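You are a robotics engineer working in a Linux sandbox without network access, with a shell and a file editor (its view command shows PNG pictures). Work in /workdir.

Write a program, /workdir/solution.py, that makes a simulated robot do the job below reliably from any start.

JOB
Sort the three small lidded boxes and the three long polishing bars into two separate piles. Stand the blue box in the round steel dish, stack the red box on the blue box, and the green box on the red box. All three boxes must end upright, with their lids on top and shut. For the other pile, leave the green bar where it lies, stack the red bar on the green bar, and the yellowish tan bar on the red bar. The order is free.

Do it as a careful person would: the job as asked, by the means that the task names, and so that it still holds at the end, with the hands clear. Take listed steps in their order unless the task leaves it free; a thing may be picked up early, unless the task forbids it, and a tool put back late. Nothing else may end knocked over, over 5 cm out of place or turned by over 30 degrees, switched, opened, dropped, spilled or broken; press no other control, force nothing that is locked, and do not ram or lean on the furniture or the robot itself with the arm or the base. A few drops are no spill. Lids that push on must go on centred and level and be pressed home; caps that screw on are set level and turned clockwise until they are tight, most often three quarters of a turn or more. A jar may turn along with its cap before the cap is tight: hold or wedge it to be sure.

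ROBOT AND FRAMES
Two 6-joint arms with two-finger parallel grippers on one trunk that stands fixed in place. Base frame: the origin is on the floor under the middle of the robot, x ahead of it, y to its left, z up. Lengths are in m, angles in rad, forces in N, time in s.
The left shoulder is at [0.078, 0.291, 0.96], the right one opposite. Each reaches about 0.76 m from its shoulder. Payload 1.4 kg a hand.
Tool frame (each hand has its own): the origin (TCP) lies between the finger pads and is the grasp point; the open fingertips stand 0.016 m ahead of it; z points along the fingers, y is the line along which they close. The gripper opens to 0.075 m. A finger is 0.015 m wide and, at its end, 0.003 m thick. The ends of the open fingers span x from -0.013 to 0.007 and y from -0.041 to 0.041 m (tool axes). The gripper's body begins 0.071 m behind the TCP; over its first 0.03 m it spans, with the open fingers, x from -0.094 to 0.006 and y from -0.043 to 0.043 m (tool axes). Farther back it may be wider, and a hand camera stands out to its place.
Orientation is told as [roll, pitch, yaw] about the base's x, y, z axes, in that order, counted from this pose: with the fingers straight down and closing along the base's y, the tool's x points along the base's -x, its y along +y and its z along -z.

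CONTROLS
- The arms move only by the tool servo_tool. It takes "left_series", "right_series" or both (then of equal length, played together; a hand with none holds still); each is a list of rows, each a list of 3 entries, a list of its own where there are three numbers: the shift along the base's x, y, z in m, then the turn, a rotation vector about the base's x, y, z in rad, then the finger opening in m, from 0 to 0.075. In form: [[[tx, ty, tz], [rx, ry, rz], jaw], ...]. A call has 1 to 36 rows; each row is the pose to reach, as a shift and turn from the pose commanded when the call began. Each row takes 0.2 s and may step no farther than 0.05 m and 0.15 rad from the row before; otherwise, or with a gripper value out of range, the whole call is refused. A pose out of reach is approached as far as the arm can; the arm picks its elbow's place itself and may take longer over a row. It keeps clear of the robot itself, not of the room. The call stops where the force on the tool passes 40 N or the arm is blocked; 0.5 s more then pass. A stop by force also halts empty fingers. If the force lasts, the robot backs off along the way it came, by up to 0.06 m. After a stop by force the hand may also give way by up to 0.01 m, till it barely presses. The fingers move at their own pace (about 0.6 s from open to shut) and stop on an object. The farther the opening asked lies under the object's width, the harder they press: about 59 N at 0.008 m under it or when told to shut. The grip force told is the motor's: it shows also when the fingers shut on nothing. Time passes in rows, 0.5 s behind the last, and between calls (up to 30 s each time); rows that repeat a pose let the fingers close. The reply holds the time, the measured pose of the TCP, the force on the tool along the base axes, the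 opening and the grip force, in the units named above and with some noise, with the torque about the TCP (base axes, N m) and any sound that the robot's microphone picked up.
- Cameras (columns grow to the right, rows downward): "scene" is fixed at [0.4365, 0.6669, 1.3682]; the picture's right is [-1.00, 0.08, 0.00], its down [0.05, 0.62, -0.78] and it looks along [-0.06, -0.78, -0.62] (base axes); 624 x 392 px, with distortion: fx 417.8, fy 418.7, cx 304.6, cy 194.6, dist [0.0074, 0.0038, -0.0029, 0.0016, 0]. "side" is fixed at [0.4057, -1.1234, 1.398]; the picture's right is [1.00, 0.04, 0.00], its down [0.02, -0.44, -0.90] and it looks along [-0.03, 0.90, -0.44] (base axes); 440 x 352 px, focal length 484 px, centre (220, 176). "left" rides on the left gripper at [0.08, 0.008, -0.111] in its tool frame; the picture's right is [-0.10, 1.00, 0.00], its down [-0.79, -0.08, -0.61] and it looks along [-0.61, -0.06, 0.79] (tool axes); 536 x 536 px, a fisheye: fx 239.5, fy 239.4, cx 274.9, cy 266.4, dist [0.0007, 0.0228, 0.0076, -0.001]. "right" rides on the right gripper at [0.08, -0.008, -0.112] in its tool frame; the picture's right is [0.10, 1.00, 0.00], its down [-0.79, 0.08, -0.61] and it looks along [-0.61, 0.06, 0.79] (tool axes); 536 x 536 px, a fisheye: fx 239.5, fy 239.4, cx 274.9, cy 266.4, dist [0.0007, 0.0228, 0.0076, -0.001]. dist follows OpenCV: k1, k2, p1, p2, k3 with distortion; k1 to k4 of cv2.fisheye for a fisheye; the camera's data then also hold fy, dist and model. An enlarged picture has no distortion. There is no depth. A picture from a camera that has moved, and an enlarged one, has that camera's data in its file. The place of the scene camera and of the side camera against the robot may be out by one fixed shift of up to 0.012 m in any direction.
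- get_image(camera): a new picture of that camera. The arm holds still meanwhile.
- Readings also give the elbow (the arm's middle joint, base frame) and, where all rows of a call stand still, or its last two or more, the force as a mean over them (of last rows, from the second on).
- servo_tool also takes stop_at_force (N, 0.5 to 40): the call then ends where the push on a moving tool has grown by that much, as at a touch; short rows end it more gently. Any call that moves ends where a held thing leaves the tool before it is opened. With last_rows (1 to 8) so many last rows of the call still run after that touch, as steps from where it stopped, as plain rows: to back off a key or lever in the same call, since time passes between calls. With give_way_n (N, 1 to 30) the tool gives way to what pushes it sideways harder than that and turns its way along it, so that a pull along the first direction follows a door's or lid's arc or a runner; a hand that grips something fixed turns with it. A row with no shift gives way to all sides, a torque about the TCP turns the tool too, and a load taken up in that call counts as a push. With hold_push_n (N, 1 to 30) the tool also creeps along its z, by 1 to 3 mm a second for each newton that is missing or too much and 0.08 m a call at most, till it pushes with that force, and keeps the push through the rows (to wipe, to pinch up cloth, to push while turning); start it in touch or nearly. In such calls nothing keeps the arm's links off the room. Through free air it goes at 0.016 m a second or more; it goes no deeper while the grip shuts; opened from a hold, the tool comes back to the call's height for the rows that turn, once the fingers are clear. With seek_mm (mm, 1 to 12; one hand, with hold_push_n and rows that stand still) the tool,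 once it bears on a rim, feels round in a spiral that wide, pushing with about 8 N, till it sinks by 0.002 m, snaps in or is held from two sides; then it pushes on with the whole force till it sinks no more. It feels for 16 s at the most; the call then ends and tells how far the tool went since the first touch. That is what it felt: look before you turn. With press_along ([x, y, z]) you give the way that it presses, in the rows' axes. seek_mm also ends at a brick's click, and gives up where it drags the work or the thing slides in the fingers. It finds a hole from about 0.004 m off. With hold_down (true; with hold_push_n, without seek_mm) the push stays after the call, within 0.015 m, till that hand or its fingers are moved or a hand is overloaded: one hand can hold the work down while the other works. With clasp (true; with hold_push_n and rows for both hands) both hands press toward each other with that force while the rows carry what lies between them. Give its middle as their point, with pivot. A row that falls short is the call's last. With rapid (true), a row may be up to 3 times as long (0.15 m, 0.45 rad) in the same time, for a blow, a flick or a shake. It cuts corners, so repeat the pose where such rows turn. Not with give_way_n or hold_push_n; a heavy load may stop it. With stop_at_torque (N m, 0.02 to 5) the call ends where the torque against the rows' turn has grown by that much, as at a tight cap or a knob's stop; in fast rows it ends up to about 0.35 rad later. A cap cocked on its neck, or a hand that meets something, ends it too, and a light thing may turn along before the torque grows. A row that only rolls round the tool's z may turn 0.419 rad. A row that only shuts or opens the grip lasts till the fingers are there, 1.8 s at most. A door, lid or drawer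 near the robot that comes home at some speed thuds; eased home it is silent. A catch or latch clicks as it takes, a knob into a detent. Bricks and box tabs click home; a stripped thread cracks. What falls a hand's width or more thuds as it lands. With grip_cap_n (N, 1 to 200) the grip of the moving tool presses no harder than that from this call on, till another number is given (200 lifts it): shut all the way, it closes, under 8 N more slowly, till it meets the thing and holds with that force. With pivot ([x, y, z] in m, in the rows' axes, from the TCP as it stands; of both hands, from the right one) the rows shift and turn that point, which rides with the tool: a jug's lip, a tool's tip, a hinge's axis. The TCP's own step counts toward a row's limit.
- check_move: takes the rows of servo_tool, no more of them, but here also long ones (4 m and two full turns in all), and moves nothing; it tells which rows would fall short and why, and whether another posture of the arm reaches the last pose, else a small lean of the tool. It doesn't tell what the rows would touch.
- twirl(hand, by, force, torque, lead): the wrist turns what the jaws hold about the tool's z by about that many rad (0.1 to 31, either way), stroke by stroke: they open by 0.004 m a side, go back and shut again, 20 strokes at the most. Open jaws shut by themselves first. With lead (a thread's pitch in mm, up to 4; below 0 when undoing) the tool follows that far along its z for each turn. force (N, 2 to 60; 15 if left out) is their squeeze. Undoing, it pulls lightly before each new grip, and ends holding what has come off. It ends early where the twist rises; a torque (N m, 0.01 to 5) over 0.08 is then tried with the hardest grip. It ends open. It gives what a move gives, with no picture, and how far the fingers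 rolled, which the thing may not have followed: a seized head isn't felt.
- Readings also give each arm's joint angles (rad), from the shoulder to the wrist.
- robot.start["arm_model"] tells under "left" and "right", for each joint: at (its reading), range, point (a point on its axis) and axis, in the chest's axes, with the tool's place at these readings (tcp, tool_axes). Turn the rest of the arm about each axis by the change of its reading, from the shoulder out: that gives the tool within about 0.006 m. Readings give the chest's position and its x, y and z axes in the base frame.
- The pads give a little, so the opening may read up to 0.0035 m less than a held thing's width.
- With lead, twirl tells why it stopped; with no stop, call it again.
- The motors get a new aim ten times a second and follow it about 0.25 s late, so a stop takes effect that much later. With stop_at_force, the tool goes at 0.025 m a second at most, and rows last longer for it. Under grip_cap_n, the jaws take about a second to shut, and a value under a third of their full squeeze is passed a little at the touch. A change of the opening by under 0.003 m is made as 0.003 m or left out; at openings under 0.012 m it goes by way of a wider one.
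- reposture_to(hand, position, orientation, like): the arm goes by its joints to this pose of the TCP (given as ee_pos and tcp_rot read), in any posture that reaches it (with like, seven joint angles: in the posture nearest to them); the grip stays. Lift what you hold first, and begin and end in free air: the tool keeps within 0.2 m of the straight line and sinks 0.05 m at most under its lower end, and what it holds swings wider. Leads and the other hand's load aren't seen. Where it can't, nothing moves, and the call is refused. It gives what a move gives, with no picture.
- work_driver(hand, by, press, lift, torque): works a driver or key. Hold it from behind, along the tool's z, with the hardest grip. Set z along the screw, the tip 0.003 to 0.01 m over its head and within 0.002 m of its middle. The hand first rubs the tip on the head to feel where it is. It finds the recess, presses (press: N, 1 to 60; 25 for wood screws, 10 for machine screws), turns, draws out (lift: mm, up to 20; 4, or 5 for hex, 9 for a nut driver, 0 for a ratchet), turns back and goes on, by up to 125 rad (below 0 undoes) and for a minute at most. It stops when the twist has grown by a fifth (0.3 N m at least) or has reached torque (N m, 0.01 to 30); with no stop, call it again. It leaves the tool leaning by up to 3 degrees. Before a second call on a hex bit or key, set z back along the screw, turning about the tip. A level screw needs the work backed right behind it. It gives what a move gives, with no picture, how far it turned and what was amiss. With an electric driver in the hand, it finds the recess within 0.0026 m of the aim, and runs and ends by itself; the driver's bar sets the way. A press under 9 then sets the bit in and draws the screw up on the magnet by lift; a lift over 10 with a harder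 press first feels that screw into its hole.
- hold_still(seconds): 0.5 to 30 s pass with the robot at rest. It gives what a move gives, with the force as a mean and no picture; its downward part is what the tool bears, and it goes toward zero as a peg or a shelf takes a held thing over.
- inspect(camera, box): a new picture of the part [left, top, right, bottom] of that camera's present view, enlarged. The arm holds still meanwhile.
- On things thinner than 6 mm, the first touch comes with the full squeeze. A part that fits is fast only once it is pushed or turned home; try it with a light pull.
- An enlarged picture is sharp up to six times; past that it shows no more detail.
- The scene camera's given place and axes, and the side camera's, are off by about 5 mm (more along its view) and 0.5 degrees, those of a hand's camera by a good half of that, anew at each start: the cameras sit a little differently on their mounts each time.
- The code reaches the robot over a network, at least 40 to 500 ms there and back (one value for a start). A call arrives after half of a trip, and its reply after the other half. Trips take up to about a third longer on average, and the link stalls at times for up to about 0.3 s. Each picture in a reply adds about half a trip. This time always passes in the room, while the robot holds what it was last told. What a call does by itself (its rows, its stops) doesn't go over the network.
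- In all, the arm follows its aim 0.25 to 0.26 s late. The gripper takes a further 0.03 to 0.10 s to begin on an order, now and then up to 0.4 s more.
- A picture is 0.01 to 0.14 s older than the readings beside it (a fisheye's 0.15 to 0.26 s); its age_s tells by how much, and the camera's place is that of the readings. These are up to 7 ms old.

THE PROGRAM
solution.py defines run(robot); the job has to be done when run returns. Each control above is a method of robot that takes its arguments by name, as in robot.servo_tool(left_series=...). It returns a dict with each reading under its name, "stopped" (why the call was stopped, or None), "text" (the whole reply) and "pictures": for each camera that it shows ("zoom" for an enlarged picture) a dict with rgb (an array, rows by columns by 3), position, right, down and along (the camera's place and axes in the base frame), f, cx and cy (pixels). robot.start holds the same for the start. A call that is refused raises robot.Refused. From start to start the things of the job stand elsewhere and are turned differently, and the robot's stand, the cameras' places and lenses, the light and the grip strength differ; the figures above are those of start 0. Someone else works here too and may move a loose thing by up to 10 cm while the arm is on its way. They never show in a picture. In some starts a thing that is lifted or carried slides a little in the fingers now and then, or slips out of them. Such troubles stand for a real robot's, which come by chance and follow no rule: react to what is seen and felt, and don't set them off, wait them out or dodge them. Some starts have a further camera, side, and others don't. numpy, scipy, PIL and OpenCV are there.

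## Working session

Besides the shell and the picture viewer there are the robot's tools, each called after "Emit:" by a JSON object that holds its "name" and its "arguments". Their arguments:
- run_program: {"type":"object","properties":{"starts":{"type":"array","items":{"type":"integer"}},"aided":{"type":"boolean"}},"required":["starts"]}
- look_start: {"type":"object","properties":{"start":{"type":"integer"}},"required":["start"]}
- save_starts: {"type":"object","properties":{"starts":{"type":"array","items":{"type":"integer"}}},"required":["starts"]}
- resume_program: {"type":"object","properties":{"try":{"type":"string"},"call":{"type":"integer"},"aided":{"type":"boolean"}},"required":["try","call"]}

Start 0 reads:
clock: 0.0
left_ee_pos: [0.2958, 0.1537, 1.0163]
left_tcp_rot: [-0.009, 0.0, -0.002]
left_contact_force: [0.8, 0.3, -0.5]
left_moment: [0.01, 0.0, 0.02]
left_gripper_width: 0.075
left_gripper_force: 0.1
left_joint angles: [0.478, 0.171, 0.0, 1.494, 1.471, 1.564, 0.476]
left_elbow: [0.118, 0.27, 1.22]
right_ee_pos: [0.3139, -0.1109, 0.9411]
right_tcp_rot: [0.01, -0.002, 0.0]
right_contact_force: [0.7, 0.6, -0.6]
right_moment: [0.0, 0.03, -0.04]
right_gripper_width: 0.075
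right_gripper_force: 0.0
right_joint angles: [0.562, 0.311, 0.0, 1.618, 1.206, 1.562, 0.562]
right_elbow: [0.1451, -0.2461, 1.2108]
chest position: [-0.0, 0.0, 0.9601]
chest axes: [[1.0, 0.0, 0.0], [0.0, 1.0, 0.0], [0.0, 0.0, 1.0]]
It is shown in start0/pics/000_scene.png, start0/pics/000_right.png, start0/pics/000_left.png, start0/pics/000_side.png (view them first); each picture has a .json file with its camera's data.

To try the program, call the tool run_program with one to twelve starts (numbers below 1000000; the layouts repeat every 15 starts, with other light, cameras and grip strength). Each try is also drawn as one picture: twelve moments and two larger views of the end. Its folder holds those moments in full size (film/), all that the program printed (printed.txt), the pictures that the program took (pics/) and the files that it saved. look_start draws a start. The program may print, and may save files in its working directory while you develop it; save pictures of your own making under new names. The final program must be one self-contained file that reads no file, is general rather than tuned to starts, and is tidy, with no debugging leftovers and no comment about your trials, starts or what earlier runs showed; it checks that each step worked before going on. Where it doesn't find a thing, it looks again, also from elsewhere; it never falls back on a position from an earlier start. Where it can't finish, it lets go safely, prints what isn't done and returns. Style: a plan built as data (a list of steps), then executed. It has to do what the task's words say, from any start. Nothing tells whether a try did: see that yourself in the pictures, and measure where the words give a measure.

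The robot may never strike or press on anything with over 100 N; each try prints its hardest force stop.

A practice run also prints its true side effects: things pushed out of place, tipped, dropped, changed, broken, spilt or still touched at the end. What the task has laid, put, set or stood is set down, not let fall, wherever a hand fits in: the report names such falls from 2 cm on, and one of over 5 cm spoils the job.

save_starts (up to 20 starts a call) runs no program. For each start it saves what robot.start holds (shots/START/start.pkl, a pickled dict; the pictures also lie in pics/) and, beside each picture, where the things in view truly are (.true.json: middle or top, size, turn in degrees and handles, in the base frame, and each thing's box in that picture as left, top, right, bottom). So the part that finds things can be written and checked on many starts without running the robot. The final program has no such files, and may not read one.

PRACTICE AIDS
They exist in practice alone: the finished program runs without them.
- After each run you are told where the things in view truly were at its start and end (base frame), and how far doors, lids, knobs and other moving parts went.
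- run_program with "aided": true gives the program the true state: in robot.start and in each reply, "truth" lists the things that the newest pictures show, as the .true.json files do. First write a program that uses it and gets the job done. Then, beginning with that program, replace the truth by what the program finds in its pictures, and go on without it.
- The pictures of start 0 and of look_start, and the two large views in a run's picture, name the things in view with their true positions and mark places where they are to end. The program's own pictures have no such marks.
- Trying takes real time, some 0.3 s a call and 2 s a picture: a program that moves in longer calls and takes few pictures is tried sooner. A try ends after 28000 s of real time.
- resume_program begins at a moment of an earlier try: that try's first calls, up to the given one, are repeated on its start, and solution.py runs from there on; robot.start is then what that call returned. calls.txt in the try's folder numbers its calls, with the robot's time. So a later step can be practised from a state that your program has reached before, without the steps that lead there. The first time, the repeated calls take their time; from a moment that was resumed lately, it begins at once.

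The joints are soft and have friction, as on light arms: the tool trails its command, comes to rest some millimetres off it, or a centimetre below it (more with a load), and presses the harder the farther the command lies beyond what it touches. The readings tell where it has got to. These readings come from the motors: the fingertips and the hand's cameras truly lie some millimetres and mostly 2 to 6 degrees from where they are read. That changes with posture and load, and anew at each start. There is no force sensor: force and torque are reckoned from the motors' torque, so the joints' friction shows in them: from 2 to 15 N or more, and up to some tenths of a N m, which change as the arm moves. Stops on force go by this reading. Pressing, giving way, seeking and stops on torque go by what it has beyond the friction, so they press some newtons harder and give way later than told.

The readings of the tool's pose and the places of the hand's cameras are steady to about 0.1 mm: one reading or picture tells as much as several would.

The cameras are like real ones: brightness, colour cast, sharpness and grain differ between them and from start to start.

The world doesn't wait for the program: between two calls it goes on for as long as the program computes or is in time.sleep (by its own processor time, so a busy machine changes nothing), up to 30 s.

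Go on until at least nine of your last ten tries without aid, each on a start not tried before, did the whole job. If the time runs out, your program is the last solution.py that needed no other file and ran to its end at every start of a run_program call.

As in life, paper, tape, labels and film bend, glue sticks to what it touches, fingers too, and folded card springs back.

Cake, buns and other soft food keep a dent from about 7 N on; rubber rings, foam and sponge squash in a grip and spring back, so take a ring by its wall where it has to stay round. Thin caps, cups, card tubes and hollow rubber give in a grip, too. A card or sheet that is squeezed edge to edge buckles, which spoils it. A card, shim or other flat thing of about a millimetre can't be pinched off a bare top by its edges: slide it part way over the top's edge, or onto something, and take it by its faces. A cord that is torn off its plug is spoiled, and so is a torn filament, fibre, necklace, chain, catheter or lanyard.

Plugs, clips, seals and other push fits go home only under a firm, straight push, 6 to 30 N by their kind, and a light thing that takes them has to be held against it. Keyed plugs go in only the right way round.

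```bash
cd /workdir; ls -laR . | head -60; nproc; free -g; python3 -V; python3 -c "import cv2, scipy, numpy; print(cv2.__version__, scipy.__version__, numpy.__version__)"; pip list 2>/dev/null
```

```text
.:
total 16
drwxr-xr-x  4 agent agent 4096 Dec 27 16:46 .
drwxr-xr-x 22 root  root  4096 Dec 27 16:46 ..
drwxr-xr-x  2 agent agent 4096 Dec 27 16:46 pics
drwxr-xr-x  3 agent agent 4096 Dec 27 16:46 start0

./pics:
total 8
drwxr-xr-x 2 agent agent 4096 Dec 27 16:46 .
drwxr-xr-x 4 agent agent 4096 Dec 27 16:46 ..

./start0:
total 12
drwxr-xr-x 3 agent agent 4096 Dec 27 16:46 .
drwxr-xr-x 4 agent agent 4096 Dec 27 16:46 ..
drwxr-xr-x 2 agent agent 4096 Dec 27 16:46 pics

./start0/pics:
total 1352
drwxr-xr-x 2 agent agent   4096 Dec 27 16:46 .
drwxr-xr-x 3 agent agent   4096 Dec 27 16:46 ..
-rw-r--r-- 1 agent agent    274 Jan  1  1970 000_left.json
-rw-r--r-- 1 agent agent 383380 Jan  1  1970 000_left.png
-rw-r--r-- 1 agent agent    273 Jan  1  1970 000_right.json
-rw-r--r-- 1 agent agent 404273 Jan  1  1970 000_right.png
-rw-r--r-- 1 agent agent    276 Jan  1  1970 000_scene.json
-rw-r--r-- 1 agent agent 329619 Jan  1  1970 000_scene.png
-rw-r--r-- 1 agent agent    197 Jan  1  1970 000_side.json
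-rw-r--r-- 1 agent agent 235150 Jan  1  1970 000_side.png
2
               total        used        free      shared  buff/cache   available
Mem:               3           0           3           0           0           3
Swap:              0           0           0
Python 3.13.15
4.12.0 1.16.1 2.3.5
```

View /workdir/start0/pics/000_scene.png

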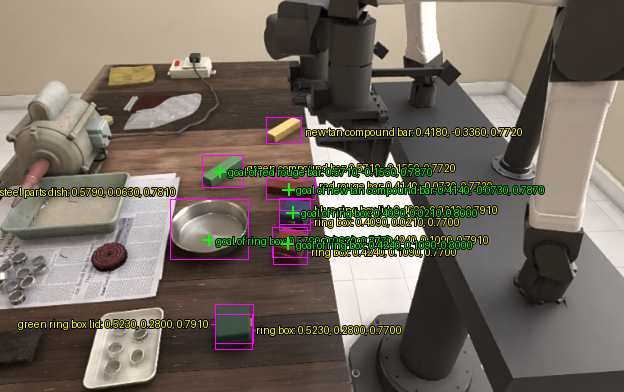

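View /workdir/start0/pics/000_right.png

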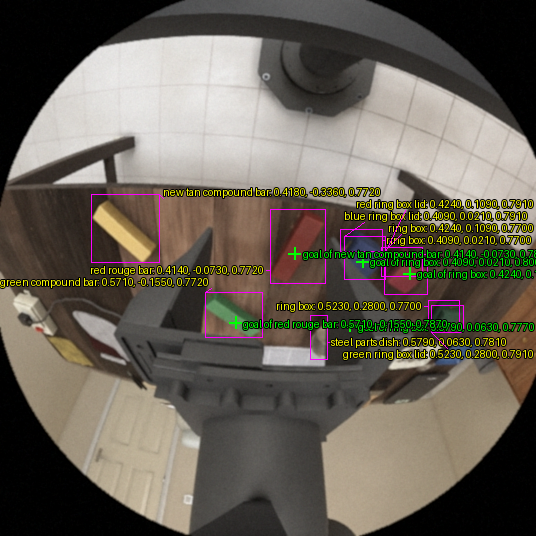

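View /workdir/start0/pics/000_left.png

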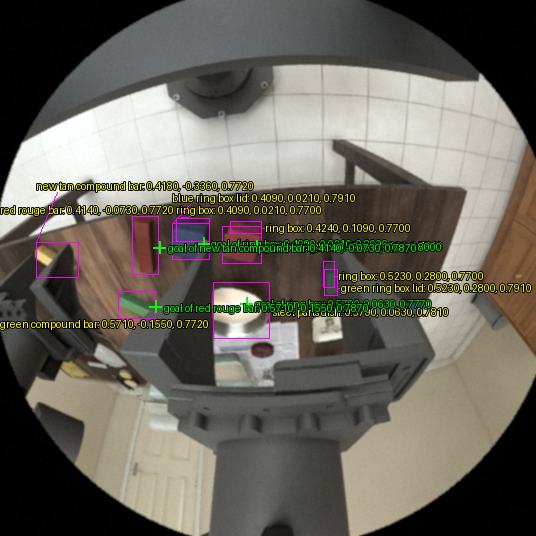

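View /workdir/start0/pics/000_side.png

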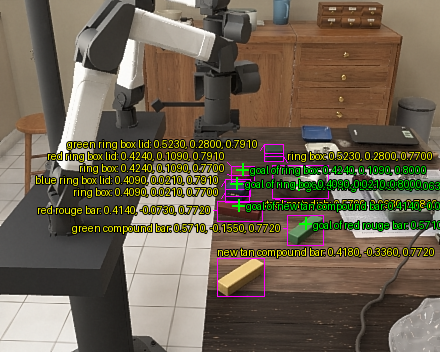

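Emit:
{"name": "save_starts", "arguments": {"starts": [0,1,2,3,4,5,6,7,8,9,10,11,12,13,14,15,16,17,18,19]}}

```text
shots/0: start.pkl, pics/000_scene.true.json, pics/000_right.true.json, pics/000_left.true.json, pics/000_side.true.json
shots/1: start.pkl, pics/000_scene.true.json, pics/000_right.true.json, pics/000_left.true.json, pics/000_side.true.json
shots/2: start.pkl, pics/000_scene.true.json, pics/000_right.true.json, pics/000_left.true.json, pics/000_side.true.json
shots/3: start.pkl, pics/000_scene.true.json, pics/000_right.true.json, pics/000_left.true.json, pics/000_side.true.json
shots/4: start.pkl, pics/000_scene.true.json, pics/000_right.true.json, pics/000_left.true.json, pics/000_side.true.json
shots/5: start.pkl, pics/000_scene.true.json, pics/000_right.true.json, pics/000_left.true.json, pics/000_side.true.json
shots/6: start.pkl, pics/000_scene.true.json, pics/000_right.true.json, pics/000_left.true.json, pics/000_side.true.json
shots/7: start.pkl, pics/000_scene.true.json, pics/000_right.true.json, pics/000_left.true.json, pics/000_side.true.json
shots/8: start.pkl, pics/000_scene.true.json, pics/000_right.true.json, pics/000_left.true.json, pics/000_side.true.json
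shots/9: start.pkl, pics/000_scene.true.json, pics/000_right.true.json, pics/000_left.true.json, pics/000_side.true.json
shots/10: start.pkl, pics/000_scene.true.json, pics/000_right.true.json, pics/000_left.true.json, pics/000_side.true.json
shots/11: start.pkl, pics/000_scene.true.json, pics/000_right.true.json, pics/000_left.true.json, pics/000_side.true.json
shots/12: start.pkl, pics/000_scene.true.json, pics/000_right.true.json, pics/000_left.true.json, pics/000_side.true.json
shots/13: start.pkl, pics/000_scene.true.json, pics/000_right.true.json, pics/000_left.true.json, pics/000_side.true.json
shots/14: start.pkl, pics/000_scene.true.json, pics/000_right.true.json, pics/000_left.true.json, pics/000_side.true.json
shots/15: start.pkl, pics/000_scene.true.json, pics/000_right.true.json, pics/000_left.true.json, pics/000_side.true.json
shots/16: start.pkl, pics/000_scene.true.json, pics/000_right.true.json, pics/000_left.true.json, pics/000_side.true.json
shots/17: start.pkl, pics/000_scene.true.json, pics/000_right.true.json, pics/000_left.true.json, pics/000_side.true.json
shots/18: start.pkl, pics/000_scene.true.json, pics/000_right.true.json, pics/000_left.true.json, pics/000_side.true.json
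shots/19: start.pkl, pics/000_scene.true.json, pics/000_right.true.json, pics/000_left.true.json, pics/000_side.true.json
```

```bash
cd /workdir; for f in start0/pics/*.json; do echo $f; cat $f; echo; done; pip list 2>/dev/null; python3 -m pip list 2>/dev/null; ls /usr/local/lib/python3*/site-packages
```

```text
start0/pics/000_left.json
{"position": [0.2158, 0.1631, 1.1278], "right": [0.0958, 0.9954, -0.009], "down": [0.7874, -0.0702, 0.6124], "along": [0.6089, -0.0657, -0.7905], "f": 239.5, "cx": 274.9, "cy": 266.4, "fy": 239.4, "dist": [0.0007, 0.0228, 0.0076, -0.001], "model": "fisheye", "age_s": 0.248}
start0/pics/000_right.json
{"position": [0.234, -0.1199, 1.0518], "right": [-0.1008, 0.9949, 0.0099], "down": [0.7862, 0.0736, 0.6136], "along": [0.6097, 0.0697, -0.7896], "f": 239.5, "cx": 274.9, "cy": 266.4, "fy": 239.4, "dist": [0.0007, 0.0228, 0.0076, -0.001], "model": "fisheye", "age_s": 0.209}
start0/pics/000_scene.json
{"position": [0.4365, 0.6669, 1.3682], "right": [-0.9966, 0.0828, 0.0], "down": [0.0517, 0.6221, -0.7812], "along": [-0.0646, -0.7785, -0.6243], "f": 417.8, "cx": 304.6, "cy": 194.6, "fy": 418.7, "dist": [0.0074, 0.0038, -0.0029, 0.0016, 0], "model": "radial", "age_s": 0.047}
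start0/pics/000_side.json
```

```bash
cd /workdir; mkdir -p dev view; cat > dev/summ.py <<'E'
import json,pickle,sys,glob,os
import numpy as np
from PIL import Image, ImageDraw
starts=sorted(int(os.path.basename(p)) for p in glob.glob('shots/*'))
for s in starts:
    st=pickle.load(open(f'shots/{s}/start.pkl','rb'))
    th={}
    for f in glob.glob(f'shots/{s}/pics/*.true.json'):
        for t in json.load(open(f))['things']:
            th[(t['name'],tuple(t['centre']))]=t
    print('start',s,[k for k in st if isinstance(st[k],dict) and 'rgb' in st[k]], 'L',st['left_ee_pos'],'R',st['right_ee_pos'],'chest',st['chest position'], 'scene',st['scene']['position'], 'side', st['side']['position'] if 'side' in st else None)
    if s<15:
      for k in sorted(th):
        t=th[k]
        if 'size' in t: print('    ',t['name'],t['centre'],t['size'],t['yaw'],t['tilt'],t['foot_top_z'])
        else: print('    ',t['name'],t['centre'],t['now'],t['axis'],t['pivot'])
E
python3 dev/summ.py
```

```text
Traceback (most recent call last):
  File "/workdir/dev/summ.py", line 11, in <module>
    print('start',s,[k for k in st if isinstance(st[k],dict) and 'rgb' in st[k]], 'L',st['left_ee_pos'],'R',st['right_ee_pos'],'chest',st['chest position'], 'scene',st['scene']['position'], 'side', st['side']['position'] if 'side' in st else None)
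                                                                                                                                                                     ~~^^^^^^^^^
KeyError: 'scene'
```

```bash
cd /workdir; cat > dev/mont.py <<'E'
import sys
from PIL import Image, ImageDraw
def mont(files,out,cols,scale=1.0):
    ims=[Image.open(f).convert('RGB') for f in files]
    w=max(i.width for i in ims);h=max(i.height for i in ims)
    w=int(w*scale);h=int(h*scale)
    rows=(len(ims)+cols-1)//cols
    M=Image.new('RGB',(w*cols,h*rows))
    for k,(i,f) in enumerate(zip(ims,files)):
        i=i.resize((int(i.width*scale),int(i.height*scale)),Image.LANCZOS)
        ImageDraw.Draw(i).text((3,3),f[-40:],fill=(255,255,0))
        M.paste(i,((k%cols)*w,(k//cols)*h))
    M.save(out)
if __name__=='__main__':
    mont(sys.argv[4:],sys.argv[1],int(sys.argv[2]),float(sys.argv[3]))
E
python3 dev/mont.py view/a.png 3 1.0 $(for i in 0 1 2 3 4 5 6 7 8; do echo shots/$i/pics/000_scene.png; done)
python3 dev/mont.py view/b.png 3 1.0 $(for i in 9 10 11 12 13 14 15 16 17; do echo shots/$i/pics/000_scene.png; done)
```

```text
(no output)
```

View /workdir/view/a.png

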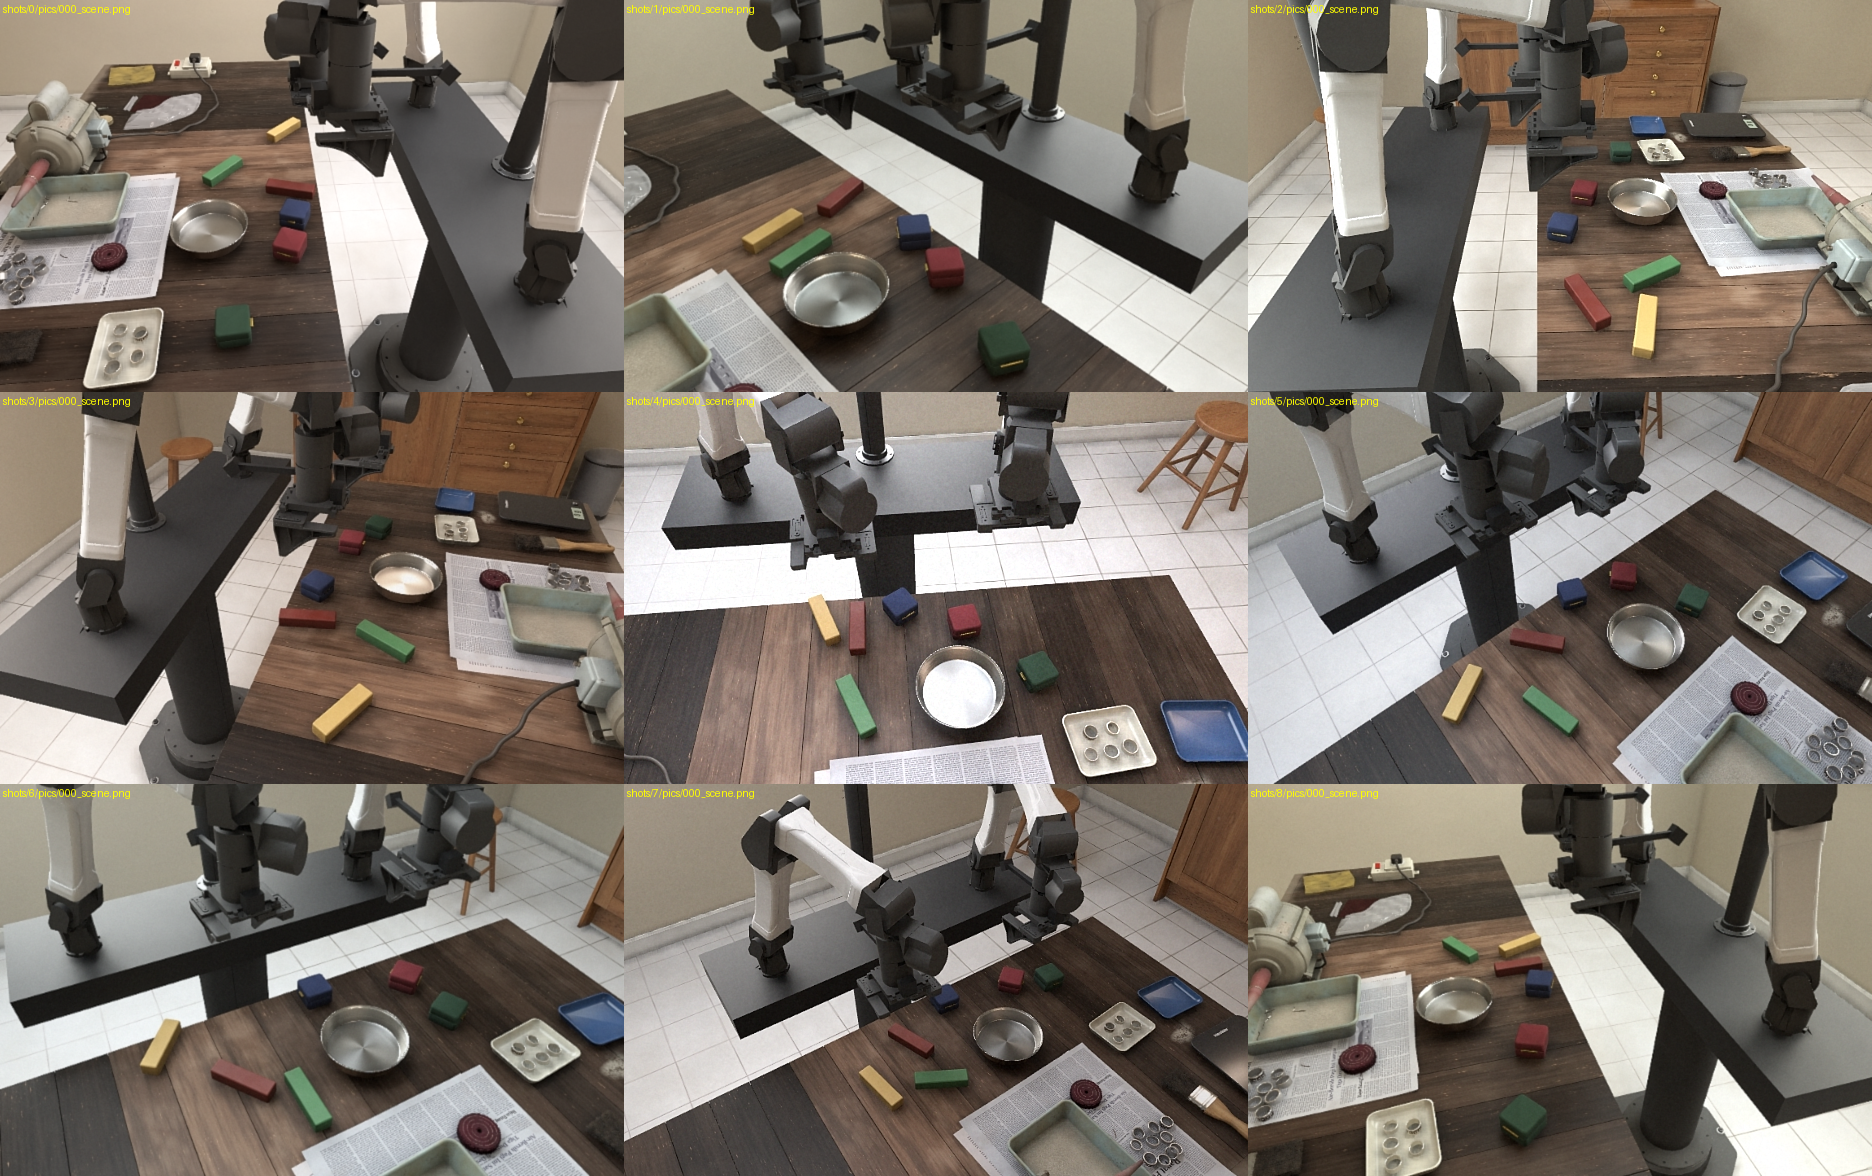

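View /workdir/view/b.png

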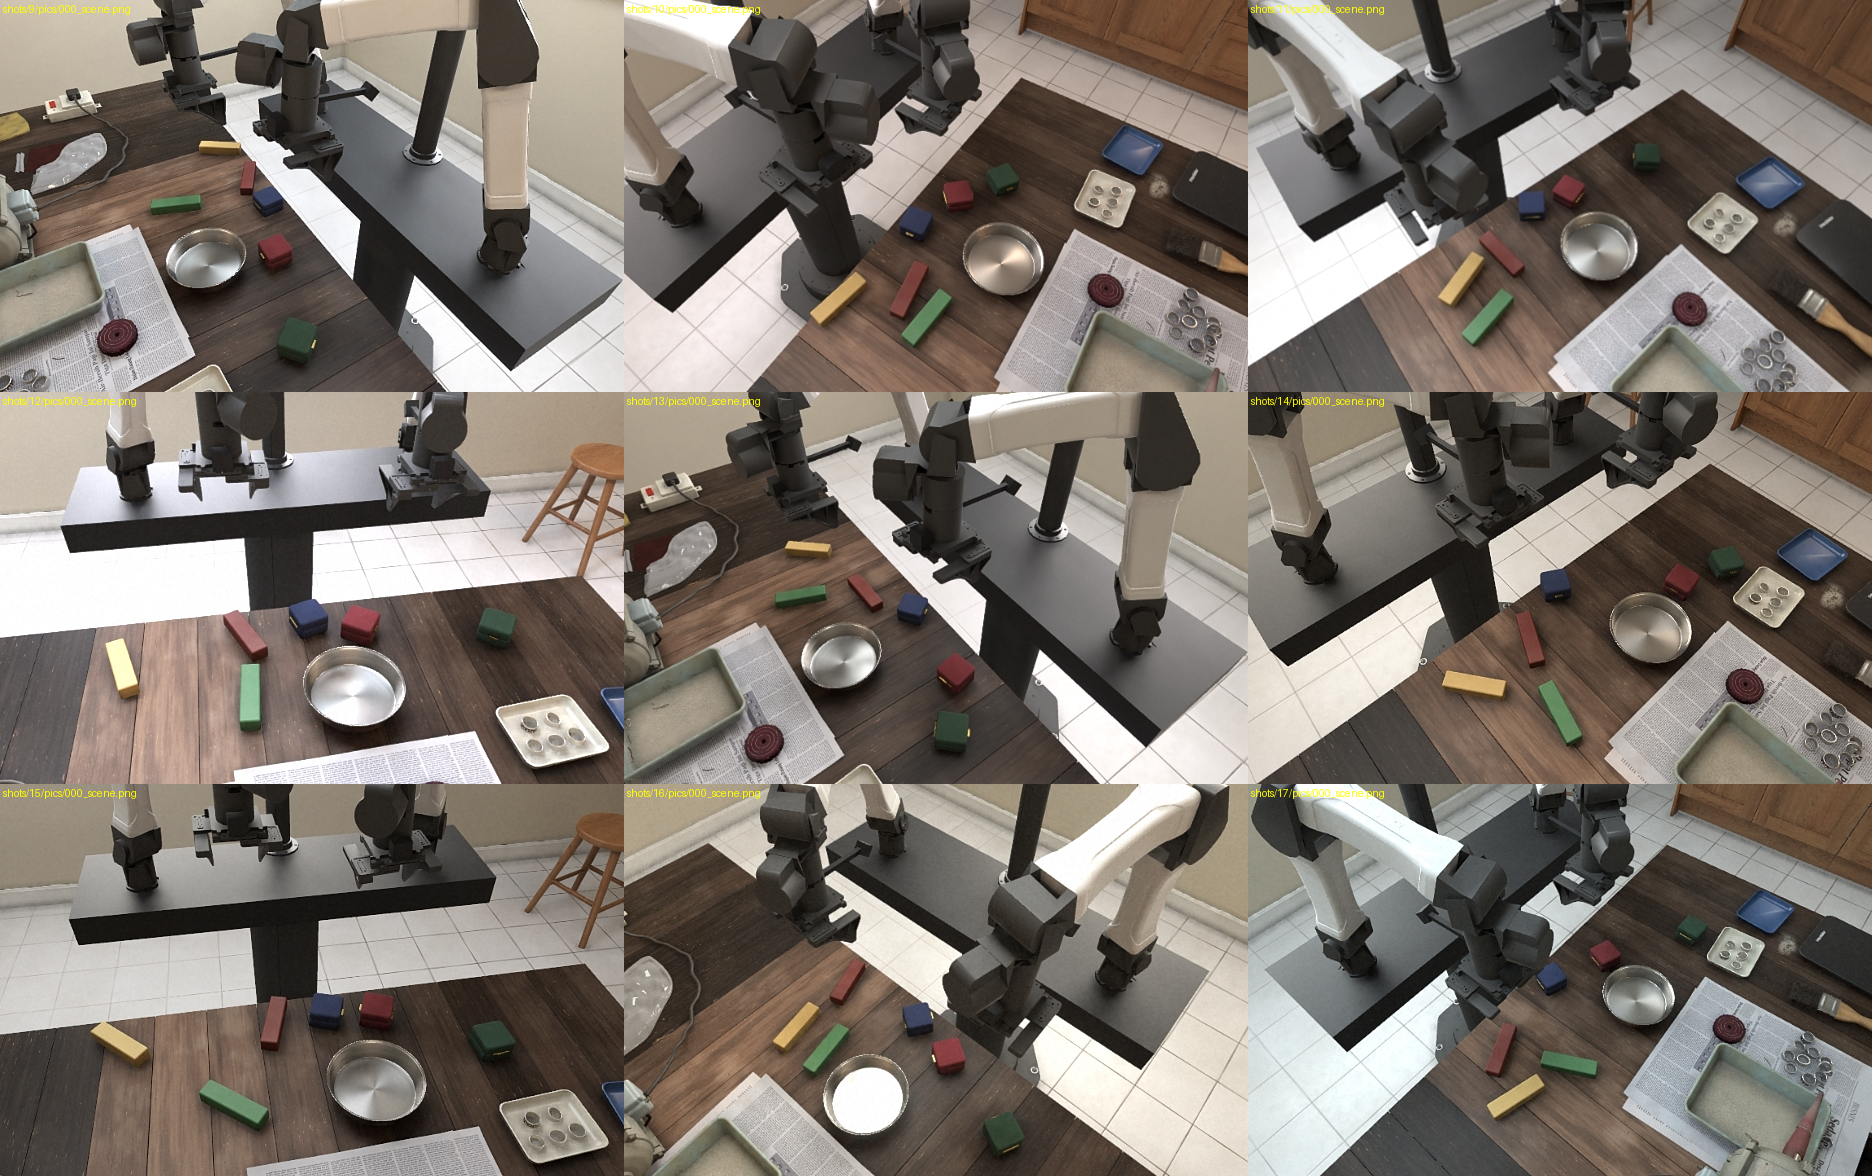

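```bash
cd /workdir; sed -i "s/\[k for k in st if isinstance(st\[k\],dict) and 'rgb' in st\[k\]\]/list(st['pictures'])/; s/st\['scene'\]/st['pictures']['scene']/; s/st\['side'\]\['position'\] if 'side' in st else None/st['pictures']['side']['position'] if 'side' in st['pictures'] else None/" dev/summ.py; python3 dev/summ.py | grep -v lid; python3 dev/summ.py | grep lid | awk '{print $8}' | sort | uniq -c
```

```text
start 0 ['scene', 'right', 'left', 'side'] L [0.2958, 0.1537, 1.0163] R [0.3139, -0.1109, 0.9411] chest [-0.0, 0.0, 0.9601] scene [0.4365 0.6669 1.3682] side [ 0.4057 -1.1234  1.398 ]
     green compound bar [0.571, -0.155, 0.772] [0.03, 0.11, 0.024] 140.0 0 [0.76, 0.784]
     new tan compound bar [0.418, -0.336, 0.772] [0.03, 0.11, 0.024] -43.0 0 [0.76, 0.784]
     red rouge bar [0.414, -0.073, 0.772] [0.03, 0.11, 0.024] 73.0 0 [0.76, 0.784]
     ring box [0.409, 0.021, 0.77] [0.054, 0.054, 0.02] 159.0 0 [0.76, 0.78]
     ring box [0.424, 0.109, 0.77] [0.054, 0.054, 0.02] -23.0 0 [0.76, 0.78]
     ring box [0.523, 0.28, 0.77] [0.054, 0.054, 0.02] -85.0 0 [0.76, 0.78]
     steel parts dish [0.579, 0.063, 0.781] [0.15, 0.146, 0.042] 5.0 0 [0.76, 0.802]
start 1 ['scene', 'right', 'left', 'side'] L [0.302, 0.1433, 0.9919] R [0.3673, -0.1414, 0.9409] chest [-0.0001, -0.0, 0.9599] scene [0.8001 0.5947 1.3411] side [ 0.5845 -0.6124  1.2123]
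     green compound bar [0.513, -0.043, 0.772] [0.03, 0.11, 0.024] -79.0 0 [0.76, 0.784]
     mid-size patterned cast silver ring [0.62, 0.328, 0.77] [0.022, 0.022, 0.012] 174.0 0 [0.764, 0.776]
      5 -0.0Traceback (most recent call last):
  File "/workdir/dev/summ.py", line 16, in <module>
    else: print('    ',t['name'],t['centre'],t['now'],t['axis'],t['pivot'])
                                             ~^^^^^^^
KeyError: 'now'
Traceback (most recent call last):
  File "/workdir/dev/summ.py", line 16, in <module>
    else: print('    ',t['name'],t['centre'],t['now'],t['axis'],t['pivot'])
                                             ~^^^^^^^
KeyError: 'now'
```

```bash
cd /workdir; cat > dev/summ.py <<'E'
import json,pickle,sys,glob,os
import numpy as np
starts=sorted(int(os.path.basename(p)) for p in glob.glob('shots/*'))
for s in starts:
    st=pickle.load(open(f'shots/{s}/start.pkl','rb'))
    th={}
    for f in glob.glob(f'shots/{s}/pics/*.true.json'):
        for t in json.load(open(f))['things']:
            th[(t['name'],tuple(t.get('centre',t.get('top',[]))))]=t
    P=st['pictures']
    print('start',s,'L',st['left_ee_pos'],'R',st['right_ee_pos'],'scene',P['scene']['position'],P['scene']['f'],P['scene'].get('model'), 'side', P['side']['position'] if 'side' in P else None)
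    if s<15 or s in (15,16):
      for k in sorted(th):
        t=th[k]
        if 'size' in t: 
            if 'ring box' in t['name'] or 'bar' in t['name'] or 'dish' in t['name']: print('    ',t['name'][:12],t['centre'],t['yaw'],t['tilt'], t['size'] if s<2 else '')
            else: print('      other',t['name'],t['centre'],t['size'])
        elif 'now' in t: print('    ',t['name'][:5],t['centre'],t['now'],end=';')
        else: print('     ??',t)
      print()
E
python3 dev/summ.py
```

```text
start 0 L [0.2958, 0.1537, 1.0163] R [0.3139, -0.1109, 0.9411] scene [0.4365 0.6669 1.3682] 417.8 radial side [ 0.4057 -1.1234  1.398 ]
     blue  [0.409, 0.021, 0.791] -0.0;     green compou [0.571, -0.155, 0.772] 140.0 0 [0.03, 0.11, 0.024]
     green [0.523, 0.28, 0.791] -0.0;     new tan comp [0.418, -0.336, 0.772] -43.0 0 [0.03, 0.11, 0.024]
     red r [0.424, 0.109, 0.791] -0.0;     red rouge ba [0.414, -0.073, 0.772] 73.0 0 [0.03, 0.11, 0.024]
     ring box [0.409, 0.021, 0.77] 159.0 0 [0.054, 0.054, 0.02]
     ring box [0.424, 0.109, 0.77] -23.0 0 [0.054, 0.054, 0.02]
     ring box [0.523, 0.28, 0.77] -85.0 0 [0.054, 0.054, 0.02]
     steel parts  [0.579, 0.063, 0.781] 5.0 0 [0.15, 0.146, 0.042]

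start 1 L [0.302, 0.1433, 0.9919] R [0.3673, -0.1414, 0.9409] scene [0.8001 0.5947 1.3411] 524.2 radial side [ 0.5845 -0.6124  1.2123]
     blue  [0.347, 0.046, 0.791] -0.0;     green compou [0.513, -0.043, 0.772] -79.0 0 [0.03, 0.11, 0.024]
     green [0.42, 0.311, 0.791] -0.0;      other mid-size patterned cast silver ring [0.62, 0.328, 0.77] [0.022, 0.022, 0.012]
     ?? {'name': 'motor cord', 'centre': [0.641, -0.412, 0.782], 'corners': [[0.601, -0.59, 0.768], [0.655, -0.681, 0.815], [0.786, -0.171, 0.833], [0.77, -0.179, 0.831]], 'top_z': 0.833, 'box': [55, 297, 130, 331]}
     new tan comp [0.519, -0.127, 0.772] -79.0 0 [0.03, 0.11, 0.024]
     red r [0.369, 0.145, 0.791] -0.0;     red rouge ba [0.374, -0.135, 0.772] -70.0 0 [0.03, 0.11, 0.024]
     ring box [0.347, 0.046, 0.77] -124.0 0 [0.054, 0.054, 0.02]
     ring box [0.369, 0.145, 0.77] 56.0 0 [0.054, 0.054, 0.02]
     ring box [0.42, 0.311, 0.77] -26.0 0 [0.054, 0.054, 0.02]
      other small cast silver signet ring [0.616, 0.366, 0.768] [0.022, 0.021, 0.011]
     steel parts  [0.53, 0.09, 0.781] 90.0 0 [0.15, 0.146, 0.042]

start 2 L [0.263, 0.0705, 0.9934] R [0.301, -0.143, 0.9798] scene [ 0.3133 -0.7268  1.3265] 423.6 radial side [0.4047 0.7559 1.2159]
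     blue  [0.353, -0.036, 0.791] -0.0;     green compou [0.509, -0.168, 0.772] 117.0 0 
     green [0.525, 0.289, 0.791] -0.0;     new tan comp [0.473, -0.282, 0.772] 163.0 0 
     red r [0.409, 0.093, 0.791] -0.0;     red rouge ba [0.384, -0.229, 0.772] 25.0 0 
     ring box [0.353, -0.036, 0.77] 162.0 0 
     ring box [0.409, 0.093, 0.77] 162.0 0 
     ring box [0.525, 0.289, 0.77] 178.0 0 
     steel parts  [0.53, 0.04, 0.781] 90.0 0 

start 3 L [0.3653, 0.1499, 0.9407] R [0.3172, -0.1045, 0.9407] scene [ 0.5045 -0.7307  1.3447] 433.3 radial side [1.3431 0.5091 1.2186]
     blue  [0.351, -0.023, 0.791] -0.0;     casting dish [0.635, 0.3, 0.769] 94.0 0 
     green compou [0.505, -0.142, 0.772] 63.0 0 
     green [0.445, 0.251, 0.791] -0.0;      other large wide plain cast silver ring [0.648, 0.333, 0.769] [0.023, 0.023, 0.01]
      other mid-size cast silver signet ring [0.653, 0.301, 0.769] [0.023, 0.022, 0.012]
      other mid-size patterned cast silver ring [0.62, 0.278, 0.77] [0.022, 0.022, 0.012]
     new tan comp [0.461, -0.314, 0.772] -31.0 0 
     red r [0.392, 0.164, 0.791] -0.0;     red rouge ba [0.354, -0.12, 0.772] 100.0 0 
     ring box [0.351, -0.023, 0.77] -112.0 0 
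     ring box [0.392, 0.164, 0.77] 86.0 0 
     ring box [0.445, 0.251, 0.77] -109.0 0 
      other small cast silver signet ring [0.616, 0.316, 0.768] [0.022, 0.021, 0.011]
      other small narrow plain cast silver ring [0.654, 0.268, 0.768] [0.021, 0.021, 0.008]
     steel parts  [0.525, 0.04, 0.781] -94.0 0 

start 4 L [0.3272, 0.22, 0.9839] R [0.327, -0.0656, 0.9406] scene [0.8544 0.0388 1.4932] 441.1 radial side [0.3266 0.8144 1.0982]
     blue  [0.343, 0.034, 0.791] -0.0;     casting dish [0.635, 0.35, 0.769] 94.0 0 
     green compou [0.538, -0.053, 0.772] -67.0 0 
     green [0.508, 0.266, 0.791] -0.0;      other large wide plain cast silver ring [0.648, 0.383, 0.769] [0.023, 0.023, 0.01]
      other mid-size cast silver signet ring [0.653, 0.351, 0.769] [0.023, 0.022, 0.012]
      other mid-size patterned cast silver ring [0.62, 0.328, 0.77] [0.022, 0.022, 0.012]
     new tan comp [0.355, -0.115, 0.772] 111.0 0 
     red r [0.391, 0.153, 0.791] -0.0;     red rouge ba [0.38, -0.05, 0.772] 90.0 0 
     ring box [0.343, 0.034, 0.77] -59.0 0 
     ring box [0.391, 0.153, 0.77] -82.0 0 
     ring box [0.508, 0.266, 0.77] 18.0 0 
      other small cast silver signet ring [0.616, 0.366, 0.768] [0.022, 0.021, 0.011]
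      other small narrow plain cast silver ring [0.654, 0.318, 0.768] [0.021, 0.021, 0.008]
     steel parts  [0.53, 0.125, 0.781] -3.0 0 

start 5 L [0.3146, 0.1136, 0.9404] R [0.2995, -0.1454, 1.0076] scene [ 0.7781 -0.3802  1.5277] 422.2 radial side [1.1418 0.0128 1.1209]
     blue  [0.379, 0.008, 0.791] -0.0;     green compou [0.55, -0.194, 0.772] 102.0 0 
     green [0.558, 0.195, 0.791] -0.0;      other mid-size patterned cast silver ring [0.67, 0.278, 0.77] [0.022, 0.022, 0.012]
     new tan comp [0.422, -0.297, 0.772] 31.0 0 
     red r [0.416, 0.13, 0.791] -0.0;     red rouge ba [0.421, -0.121, 0.772] -51.0 0 
     ring box [0.379, 0.008, 0.77] -111.0 0 
     ring box [0.416, 0.13, 0.77] -48.0 0 
     ring box [0.558, 0.195, 0.77] 19.0 0 
      other small cast silver signet ring [0.666, 0.316, 0.768] [0.022, 0.021, 0.011]
     steel parts  [0.559, 0.042, 0.781] -90.0 0 

start 6 L [0.3164, 0.2383, 0.9783] R [0.2647, -0.0641, 0.9646] scene [ 0.8949 -0.2619  1.4374] 491.2 radial side [0.8321 0.6165 1.1568]
     blue  [0.289, 0.074, 0.791] -0.0;     casting dish [0.585, 0.35, 0.769] 94.0 0 
     green compou [0.498, -0.048, 0.772] -89.0 0 
     green [0.447, 0.272, 0.791] -0.0;      other large wide plain cast silver ring [0.598, 0.383, 0.769] [0.023, 0.023, 0.01]
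      other mid-size cast silver signet ring [0.603, 0.351, 0.769] [0.023, 0.022, 0.012]
      other mid-size patterned cast silver ring [0.57, 0.328, 0.77] [0.022, 0.022, 0.012]
     new tan comp [0.288, -0.227, 0.772] 53.0 0 
     red r [0.334, 0.256, 0.791] -0.0;     red rouge ba [0.42, -0.126, 0.772] 127.0 0 
     ring box [0.289, 0.074, 0.77] -1.0 0 
     ring box [0.334, 0.256, 0.77] -54.0 0 
     ring box [0.447, 0.272, 0.77] 116.0 0 
      other small cast silver signet ring [0.566, 0.366, 0.768] [0.022, 0.021, 0.011]
      other small narrow plain cast silver ring [0.604, 0.318, 0.768] [0.021, 0.021, 0.008]
     steel parts  [0.448, 0.087, 0.781] -137.0 0 

start 7 L [0.3478, 0.1872, 0.941] R [0.3563, -0.1635, 0.9406] scene [ 0.983  -0.492   1.6878] 524.2 radial side [ 1.0465 -0.0134  1.1923]
     blue  [0.296, 0.013, 0.791] -0.0;     casting dish [0.585, 0.3, 0.769] 94.0 0 
     green compou [0.475, -0.12, 0.772] -29.0 0 
     green [0.379, 0.268, 0.791] -0.0;      other large wide plain cast silver ring [0.598, 0.333, 0.769] [0.023, 0.023, 0.01]
      other mid-size cast silver signet ring [0.603, 0.301, 0.769] [0.023, 0.022, 0.012]
      other mid-size patterned cast silver ring [0.57, 0.278, 0.77] [0.022, 0.022, 0.012]
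     new tan comp [0.424, -0.235, 0.772] -81.0 0 
     red r [0.336, 0.184, 0.791] -0.0;     red rouge ba [0.354, -0.118, 0.772] 110.0 0 
     ring box [0.296, 0.013, 0.77] -96.0 0 
     ring box [0.336, 0.184, 0.77] 127.0 0 
     ring box [0.379, 0.268, 0.77] 84.0 0 
      other small cast silver signet ring [0.566, 0.316, 0.768] [0.022, 0.021, 0.011]
      other small narrow plain cast silver ring [0.604, 0.268, 0.768] [0.021, 0.021, 0.008]
     steel parts  [0.473, 0.057, 0.781] -89.0 0 

start 8 L [0.3033, 0.139, 1.0086] R [0.2567, -0.089, 1.01] scene [0.57   0.7312 1.3491] 434.1 radial side [ 0.2067 -0.7449  1.0481]
     blue  [0.401, -0.015, 0.791] -0.0;     green compou [0.554, -0.21, 0.772] 31.0 0 
     green [0.507, 0.316, 0.791] -0.0;     new tan comp [0.407, -0.192, 0.772] -68.0 0 
     red r [0.456, 0.153, 0.791] -0.0;     red rouge ba [0.43, -0.1, 0.772] 90.0 0 
     ring box [0.401, -0.015, 0.77] 67.0 0 
     ring box [0.456, 0.153, 0.77] -23.0 0 
     ring box [0.507, 0.316, 0.77] -53.0 0 
     steel parts  [0.582, 0.019, 0.781] -3.0 0 

start 9 L [0.2687, 0.0438, 0.9741] R [0.3361, -0.2765, 0.9408] scene [0.5847 0.5307 1.4082] 408.2 radial side [0.6067 1.0457 1.1009]
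     blue  [0.297, -0.115, 0.791] -0.0;     casting dish [0.585, 0.25, 0.769] 94.0 0 
     green compou [0.48, -0.216, 0.772] -110.0 0 
     green [0.411, 0.218, 0.791] -0.0;      other mid-size patterned cast silver ring [0.57, 0.228, 0.77] [0.022, 0.022, 0.012]
     ?? {'name': 'motor cord', 'centre': [0.591, -0.512, 0.782], 'corners': [[0.551, -0.69, 0.768], [0.605, -0.781, 0.815], [0.736, -0.271, 0.833], [0.72, -0.279, 0.831]], 'top_z': 0.833, 'box': [38, 289, 136, 337]}
     new tan comp [0.307, -0.383, 0.772] 55.0 0 
     ?? {'name': 'plastic bag', 'centre': [0.662, -0.522, 0.766], 'corners': [[0.569, -0.587, 0.763], [0.595, -0.64, 0.764], [0.765, -0.45, 0.761], [0.765, -0.432, 0.762]], 'top_z': 0.782, 'box': [72, 304, 134, 347]}
     red r [0.353, 0.029, 0.791] -0.0;     red rouge ba [0.296, -0.225, 0.772] 150.0 0 
     ring box [0.297, -0.115, 0.77] -86.0 0 
     ring box [0.353, 0.029, 0.77] 90.0 0 
     ring box [0.411, 0.218, 0.77] -140.0 0 
      other small cast silver signet ring [0.566, 0.266, 0.768] [0.022, 0.021, 0.011]
      other small narrow plain cast silver ring [0.604, 0.218, 0.768] [0.021, 0.021, 0.008]
     steel parts  [0.48, -0.01, 0.781] 90.0 0 

start 10 L [0.3213, 0.0877, 0.9414] R [0.2884, -0.1678, 0.9938] scene [ 0.6702 -0.3827  1.5249] 423.8 radial side [ 0.3605 -0.7527  1.142 ]
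     blue  [0.397, -0.035, 0.791] -0.0;     casting dish [0.685, 0.25, 0.769] 94.0 0 
     green compou [0.525, -0.178, 0.772] 176.0 0 
     green [0.485, 0.164, 0.791] -0.0;      other mid-size patterned cast silver ring [0.67, 0.228, 0.77] [0.022, 0.022, 0.012]
     new tan comp [0.374, -0.242, 0.772] 172.0 0 
     red r [0.429, 0.072, 0.791] -0.0;     red rouge ba [0.468, -0.154, 0.772] -169.0 0 
     ring box [0.397, -0.035, 0.77] 10.0 0 
     ring box [0.429, 0.072, 0.77] 135.0 0 
     ring box [0.485, 0.164, 0.77] 59.0 0 
      other small cast silver signet ring [0.666, 0.266, 0.768] [0.022, 0.021, 0.011]
      other small narrow plain cast silver ring [0.704, 0.218, 0.768] [0.021, 0.021, 0.008]
     steel parts  [0.58, -0.01, 0.781] 90.0 0 

start 11 L [0.3167, 0.1105, 0.9807] R [0.3273, -0.2214, 0.9406] scene [ 0.7604 -0.3112  1.5462] 421.8 radial side [0.4963 0.7142 1.2457]
     blue  [0.356, -0.039, 0.791] -0.0;     casting dish [0.635, 0.25, 0.769] 94.0 0 
     green compou [0.495, -0.245, 0.772] -167.0 0 
     green [0.415, 0.25, 0.791] -0.0;      other large wide plain cast silver ring [0.648, 0.283, 0.769] [0.023, 0.023, 0.01]
      other mid-size cast silver signet ring [0.653, 0.251, 0.769] [0.023, 0.022, 0.012]
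      other mid-size patterned cast silver ring [0.62, 0.228, 0.77] [0.022, 0.022, 0.012]
     new tan comp [0.402, -0.243, 0.772] -158.0 0 
     red r [0.377, 0.046, 0.791] -0.0;     red rouge ba [0.405, -0.153, 0.772] 95.0 0 
     ring box [0.356, -0.039, 0.77] -126.0 0 
     ring box [0.377, 0.046, 0.77] -72.0 0 
     ring box [0.415, 0.25, 0.77] -43.0 0 
      other small cast silver signet ring [0.616, 0.266, 0.768] [0.022, 0.021, 0.011]
      other small narrow plain cast silver ring [0.654, 0.218, 0.768] [0.021, 0.021, 0.008]
     steel parts  [0.52, 0.002, 0.781] -174.0 0 

start 12 L [0.346, 0.1877, 0.9608] R [0.3127, -0.1137, 0.9892] scene [ 1.065  -0.1145  1.4058] 524.2 radial side [ 0.2029 -0.7776  1.0839]
     blue  [0.407, 0.002, 0.791] -0.0;     casting dish [0.685, 0.3, 0.769] 94.0 0 
     green compou [0.555, -0.112, 0.772] -95.0 0 
     green [0.482, 0.314, 0.791] -0.0;      other large wide plain cast silver ring [0.698, 0.333, 0.769] [0.023, 0.023, 0.01]
      other mid-size cast silver signet ring [0.703, 0.301, 0.769] [0.023, 0.022, 0.012]
      other mid-size patterned cast silver ring [0.67, 0.278, 0.77] [0.022, 0.022, 0.012]
     new tan comp [0.466, -0.308, 0.772] -73.0 0 
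     red r [0.438, 0.087, 0.791] -0.0;     red rouge ba [0.423, -0.11, 0.772] -67.0 0 
     ring box [0.407, 0.002, 0.77] -164.0 0 
     ring box [0.438, 0.087, 0.77] 145.0 0 
     ring box [0.482, 0.314, 0.77] 54.0 0 
      other small cast silver signet ring [0.666, 0.316, 0.768] [0.022, 0.021, 0.011]
      other small narrow plain cast silver ring [0.704, 0.268, 0.768] [0.021, 0.021, 0.008]
     steel parts  [0.58, 0.04, 0.781] 90.0 0 

start 13 L [0.2651, 0.0688, 0.9787] R [0.3711, -0.2447, 0.9408] scene [0.6032 0.4661 1.4771] 424.4 radial side [1.2896 0.409  1.3476]
     blue  [0.298, -0.04, 0.791] -0.0;     casting dish [0.585, 0.25, 0.769] 94.0 0 
     green compou [0.478, -0.22, 0.772] -112.0 0 
     green [0.396, 0.226, 0.791] -0.0;      other mid-size patterned cast silver ring [0.57, 0.228, 0.77] [0.022, 0.022, 0.012]
     ?? {'name': 'motor cord', 'centre': [0.591, -0.512, 0.782], 'corners': [[0.551, -0.69, 0.768], [0.605, -0.781, 0.815], [0.736, -0.271, 0.833], [0.72, -0.279, 0.831]], 'top_z': 0.833, 'box': [23, 288, 161, 368]}
     new tan comp [0.399, -0.358, 0.772] -132.0 0 
     ?? {'name': 'plastic bag', 'centre': [0.662, -0.522, 0.766], 'corners': [[0.569, -0.587, 0.763], [0.595, -0.64, 0.764], [0.765, -0.45, 0.761], [0.765, -0.432, 0.762]], 'top_z': 0.782, 'box': [53, 303, 127, 350]}
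     red r [0.321, 0.14, 0.791] -0.0;     red rouge ba [0.356, -0.148, 0.772] 1.0 0 
     ring box [0.298, -0.04, 0.77] -145.0 0 
     ring box [0.321, 0.14, 0.77] -80.0 0 
     ring box [0.396, 0.226, 0.77] -133.0 0 
      other small cast silver signet ring [0.566, 0.266, 0.768] [0.022, 0.021, 0.011]
      other small narrow plain cast silver ring [0.604, 0.218, 0.768] [0.021, 0.021, 0.008]
     steel parts  [0.48, -0.01, 0.781] 90.0 0 

start 14 L [0.335, 0.2096, 0.9832] R [0.2679, -0.0667, 0.9913] scene [ 0.7309 -0.3168  1.5349] 447.2 radial side [0.5311 0.8473 1.0997]
     blue  [0.334, 0.045, 0.791] -0.0;     casting dish [0.635, 0.35, 0.769] 94.0 0 
     green compou [0.534, -0.124, 0.772] -104.0 0 
     green [0.528, 0.353, 0.791] -0.0;      other large wide plain cast silver ring [0.648, 0.383, 0.769] [0.023, 0.023, 0.01]
      other mid-size cast silver signet ring [0.653, 0.351, 0.769] [0.023, 0.022, 0.012]
      other mid-size patterned cast silver ring [0.62, 0.328, 0.77] [0.022, 0.022, 0.012]
     new tan comp [0.399, -0.204, 0.772] -52.0 0 
     red r [0.498, 0.242, 0.791] -0.0;     red rouge ba [0.392, -0.071, 0.772] -115.0 0 
     ring box [0.334, 0.045, 0.77] 62.0 0 
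     ring box [0.498, 0.242, 0.77] 10.0 0 
     ring box [0.528, 0.353, 0.77] 63.0 0 
      other small cast silver signet ring [0.616, 0.366, 0.768] [0.022, 0.021, 0.011]
      other small narrow plain cast silver ring [0.654, 0.318, 0.768] [0.021, 0.021, 0.008]
     steel parts  [0.531, 0.105, 0.781] -93.0 0 

start 15 L [0.3117, 0.1223, 0.9882] R [0.253, -0.1023, 1.0171] scene [ 1.0437 -0.1292  1.4584] 520.4 radial side [ 0.2536 -0.7956  1.2373]
     blue  [0.409, 0.021, 0.791] -0.0;     green compou [0.571, -0.155, 0.772] 140.0 0 
     green [0.523, 0.28, 0.791] -0.0;      other mid-size patterned cast silver ring [0.67, 0.278, 0.77] [0.022, 0.022, 0.012]
     new tan comp [0.418, -0.336, 0.772] -43.0 0 
     red r [0.424, 0.109, 0.791] -0.0;     red rouge ba [0.414, -0.073, 0.772] 73.0 0 
     ring box [0.409, 0.021, 0.77] 159.0 0 
     ring box [0.424, 0.109, 0.77] -23.0 0 
     ring box [0.523, 0.28, 0.77] -85.0 0 
     steel parts  [0.579, 0.063, 0.781] 5.0 0 

start 16 L [0.3222, 0.2292, 0.9742] R [0.3662, -0.1399, 0.9403] scene [0.7007 0.3834 1.5741] 453.4 radial side [0.4203 0.8386 1.1785]
     blue  [0.347, 0.046, 0.791] -0.0;     casting dish [0.635, 0.35, 0.769] 94.0 0 
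     green compou [0.513, -0.043, 0.772] -79.0 0 
     green [0.42, 0.311, 0.791] -0.0;      other large wide plain cast silver ring [0.648, 0.383, 0.769] [0.023, 0.023, 0.01]
      other mid-size cast silver signet ring [0.653, 0.351, 0.769] [0.023, 0.022, 0.012]
      other mid-size patterned cast silver ring [0.62, 0.328, 0.77] [0.022, 0.022, 0.012]
     new tan comp [0.519, -0.127, 0.772] -79.0 0 
     red r [0.369, 0.145, 0.791] -0.0;     red rouge ba [0.374, -0.135, 0.772] -70.0 0 
     ring box [0.347, 0.046, 0.77] -124.0 0 
     ring box [0.369, 0.145, 0.77] 56.0 0 
     ring box [0.42, 0.311, 0.77] -26.0 0 
      other small cast silver signet ring [0.616, 0.366, 0.768] [0.022, 0.021, 0.011]
      other small narrow plain cast silver ring [0.654, 0.318, 0.768] [0.021, 0.021, 0.008]
     steel parts  [0.53, 0.09, 0.781] 90.0 0 

start 17 L [0.321, 0.0878, 0.9415] R [0.3379, -0.202, 0.9403] scene [ 0.6945 -0.4327  1.5422] 410.8 radial side [0.9729 0.4276 1.2398]
start 18 L [0.2951, 0.1575, 0.9862] R [0.3017, -0.143, 0.9932] scene [ 0.9531 -0.3071  1.4175] 480.8 radial side [0.9655 0.3929 1.2551]
start 19 L [0.3715, 0.2033, 0.9406] R [0.3169, -0.0998, 0.9407] scene [ 0.7153 -0.1681  1.5458] 441.8 radial side [ 0.3705 -0.6552  1.1303]
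```

```bash
cd /workdir; python3 dev/mont.py view/a.png 4 0.9 $(for i in 0 1 2 3 4 5; do echo shots/$i/pics/000_left.png shots/$i/pics/000_right.png; done)
python3 dev/mont.py view/b.png 4 1.0 $(for i in 0 1 2 3 4 5 6 7 8 9 10 11; do echo shots/$i/pics/000_side.png; done)
```

```text
(no output)
```

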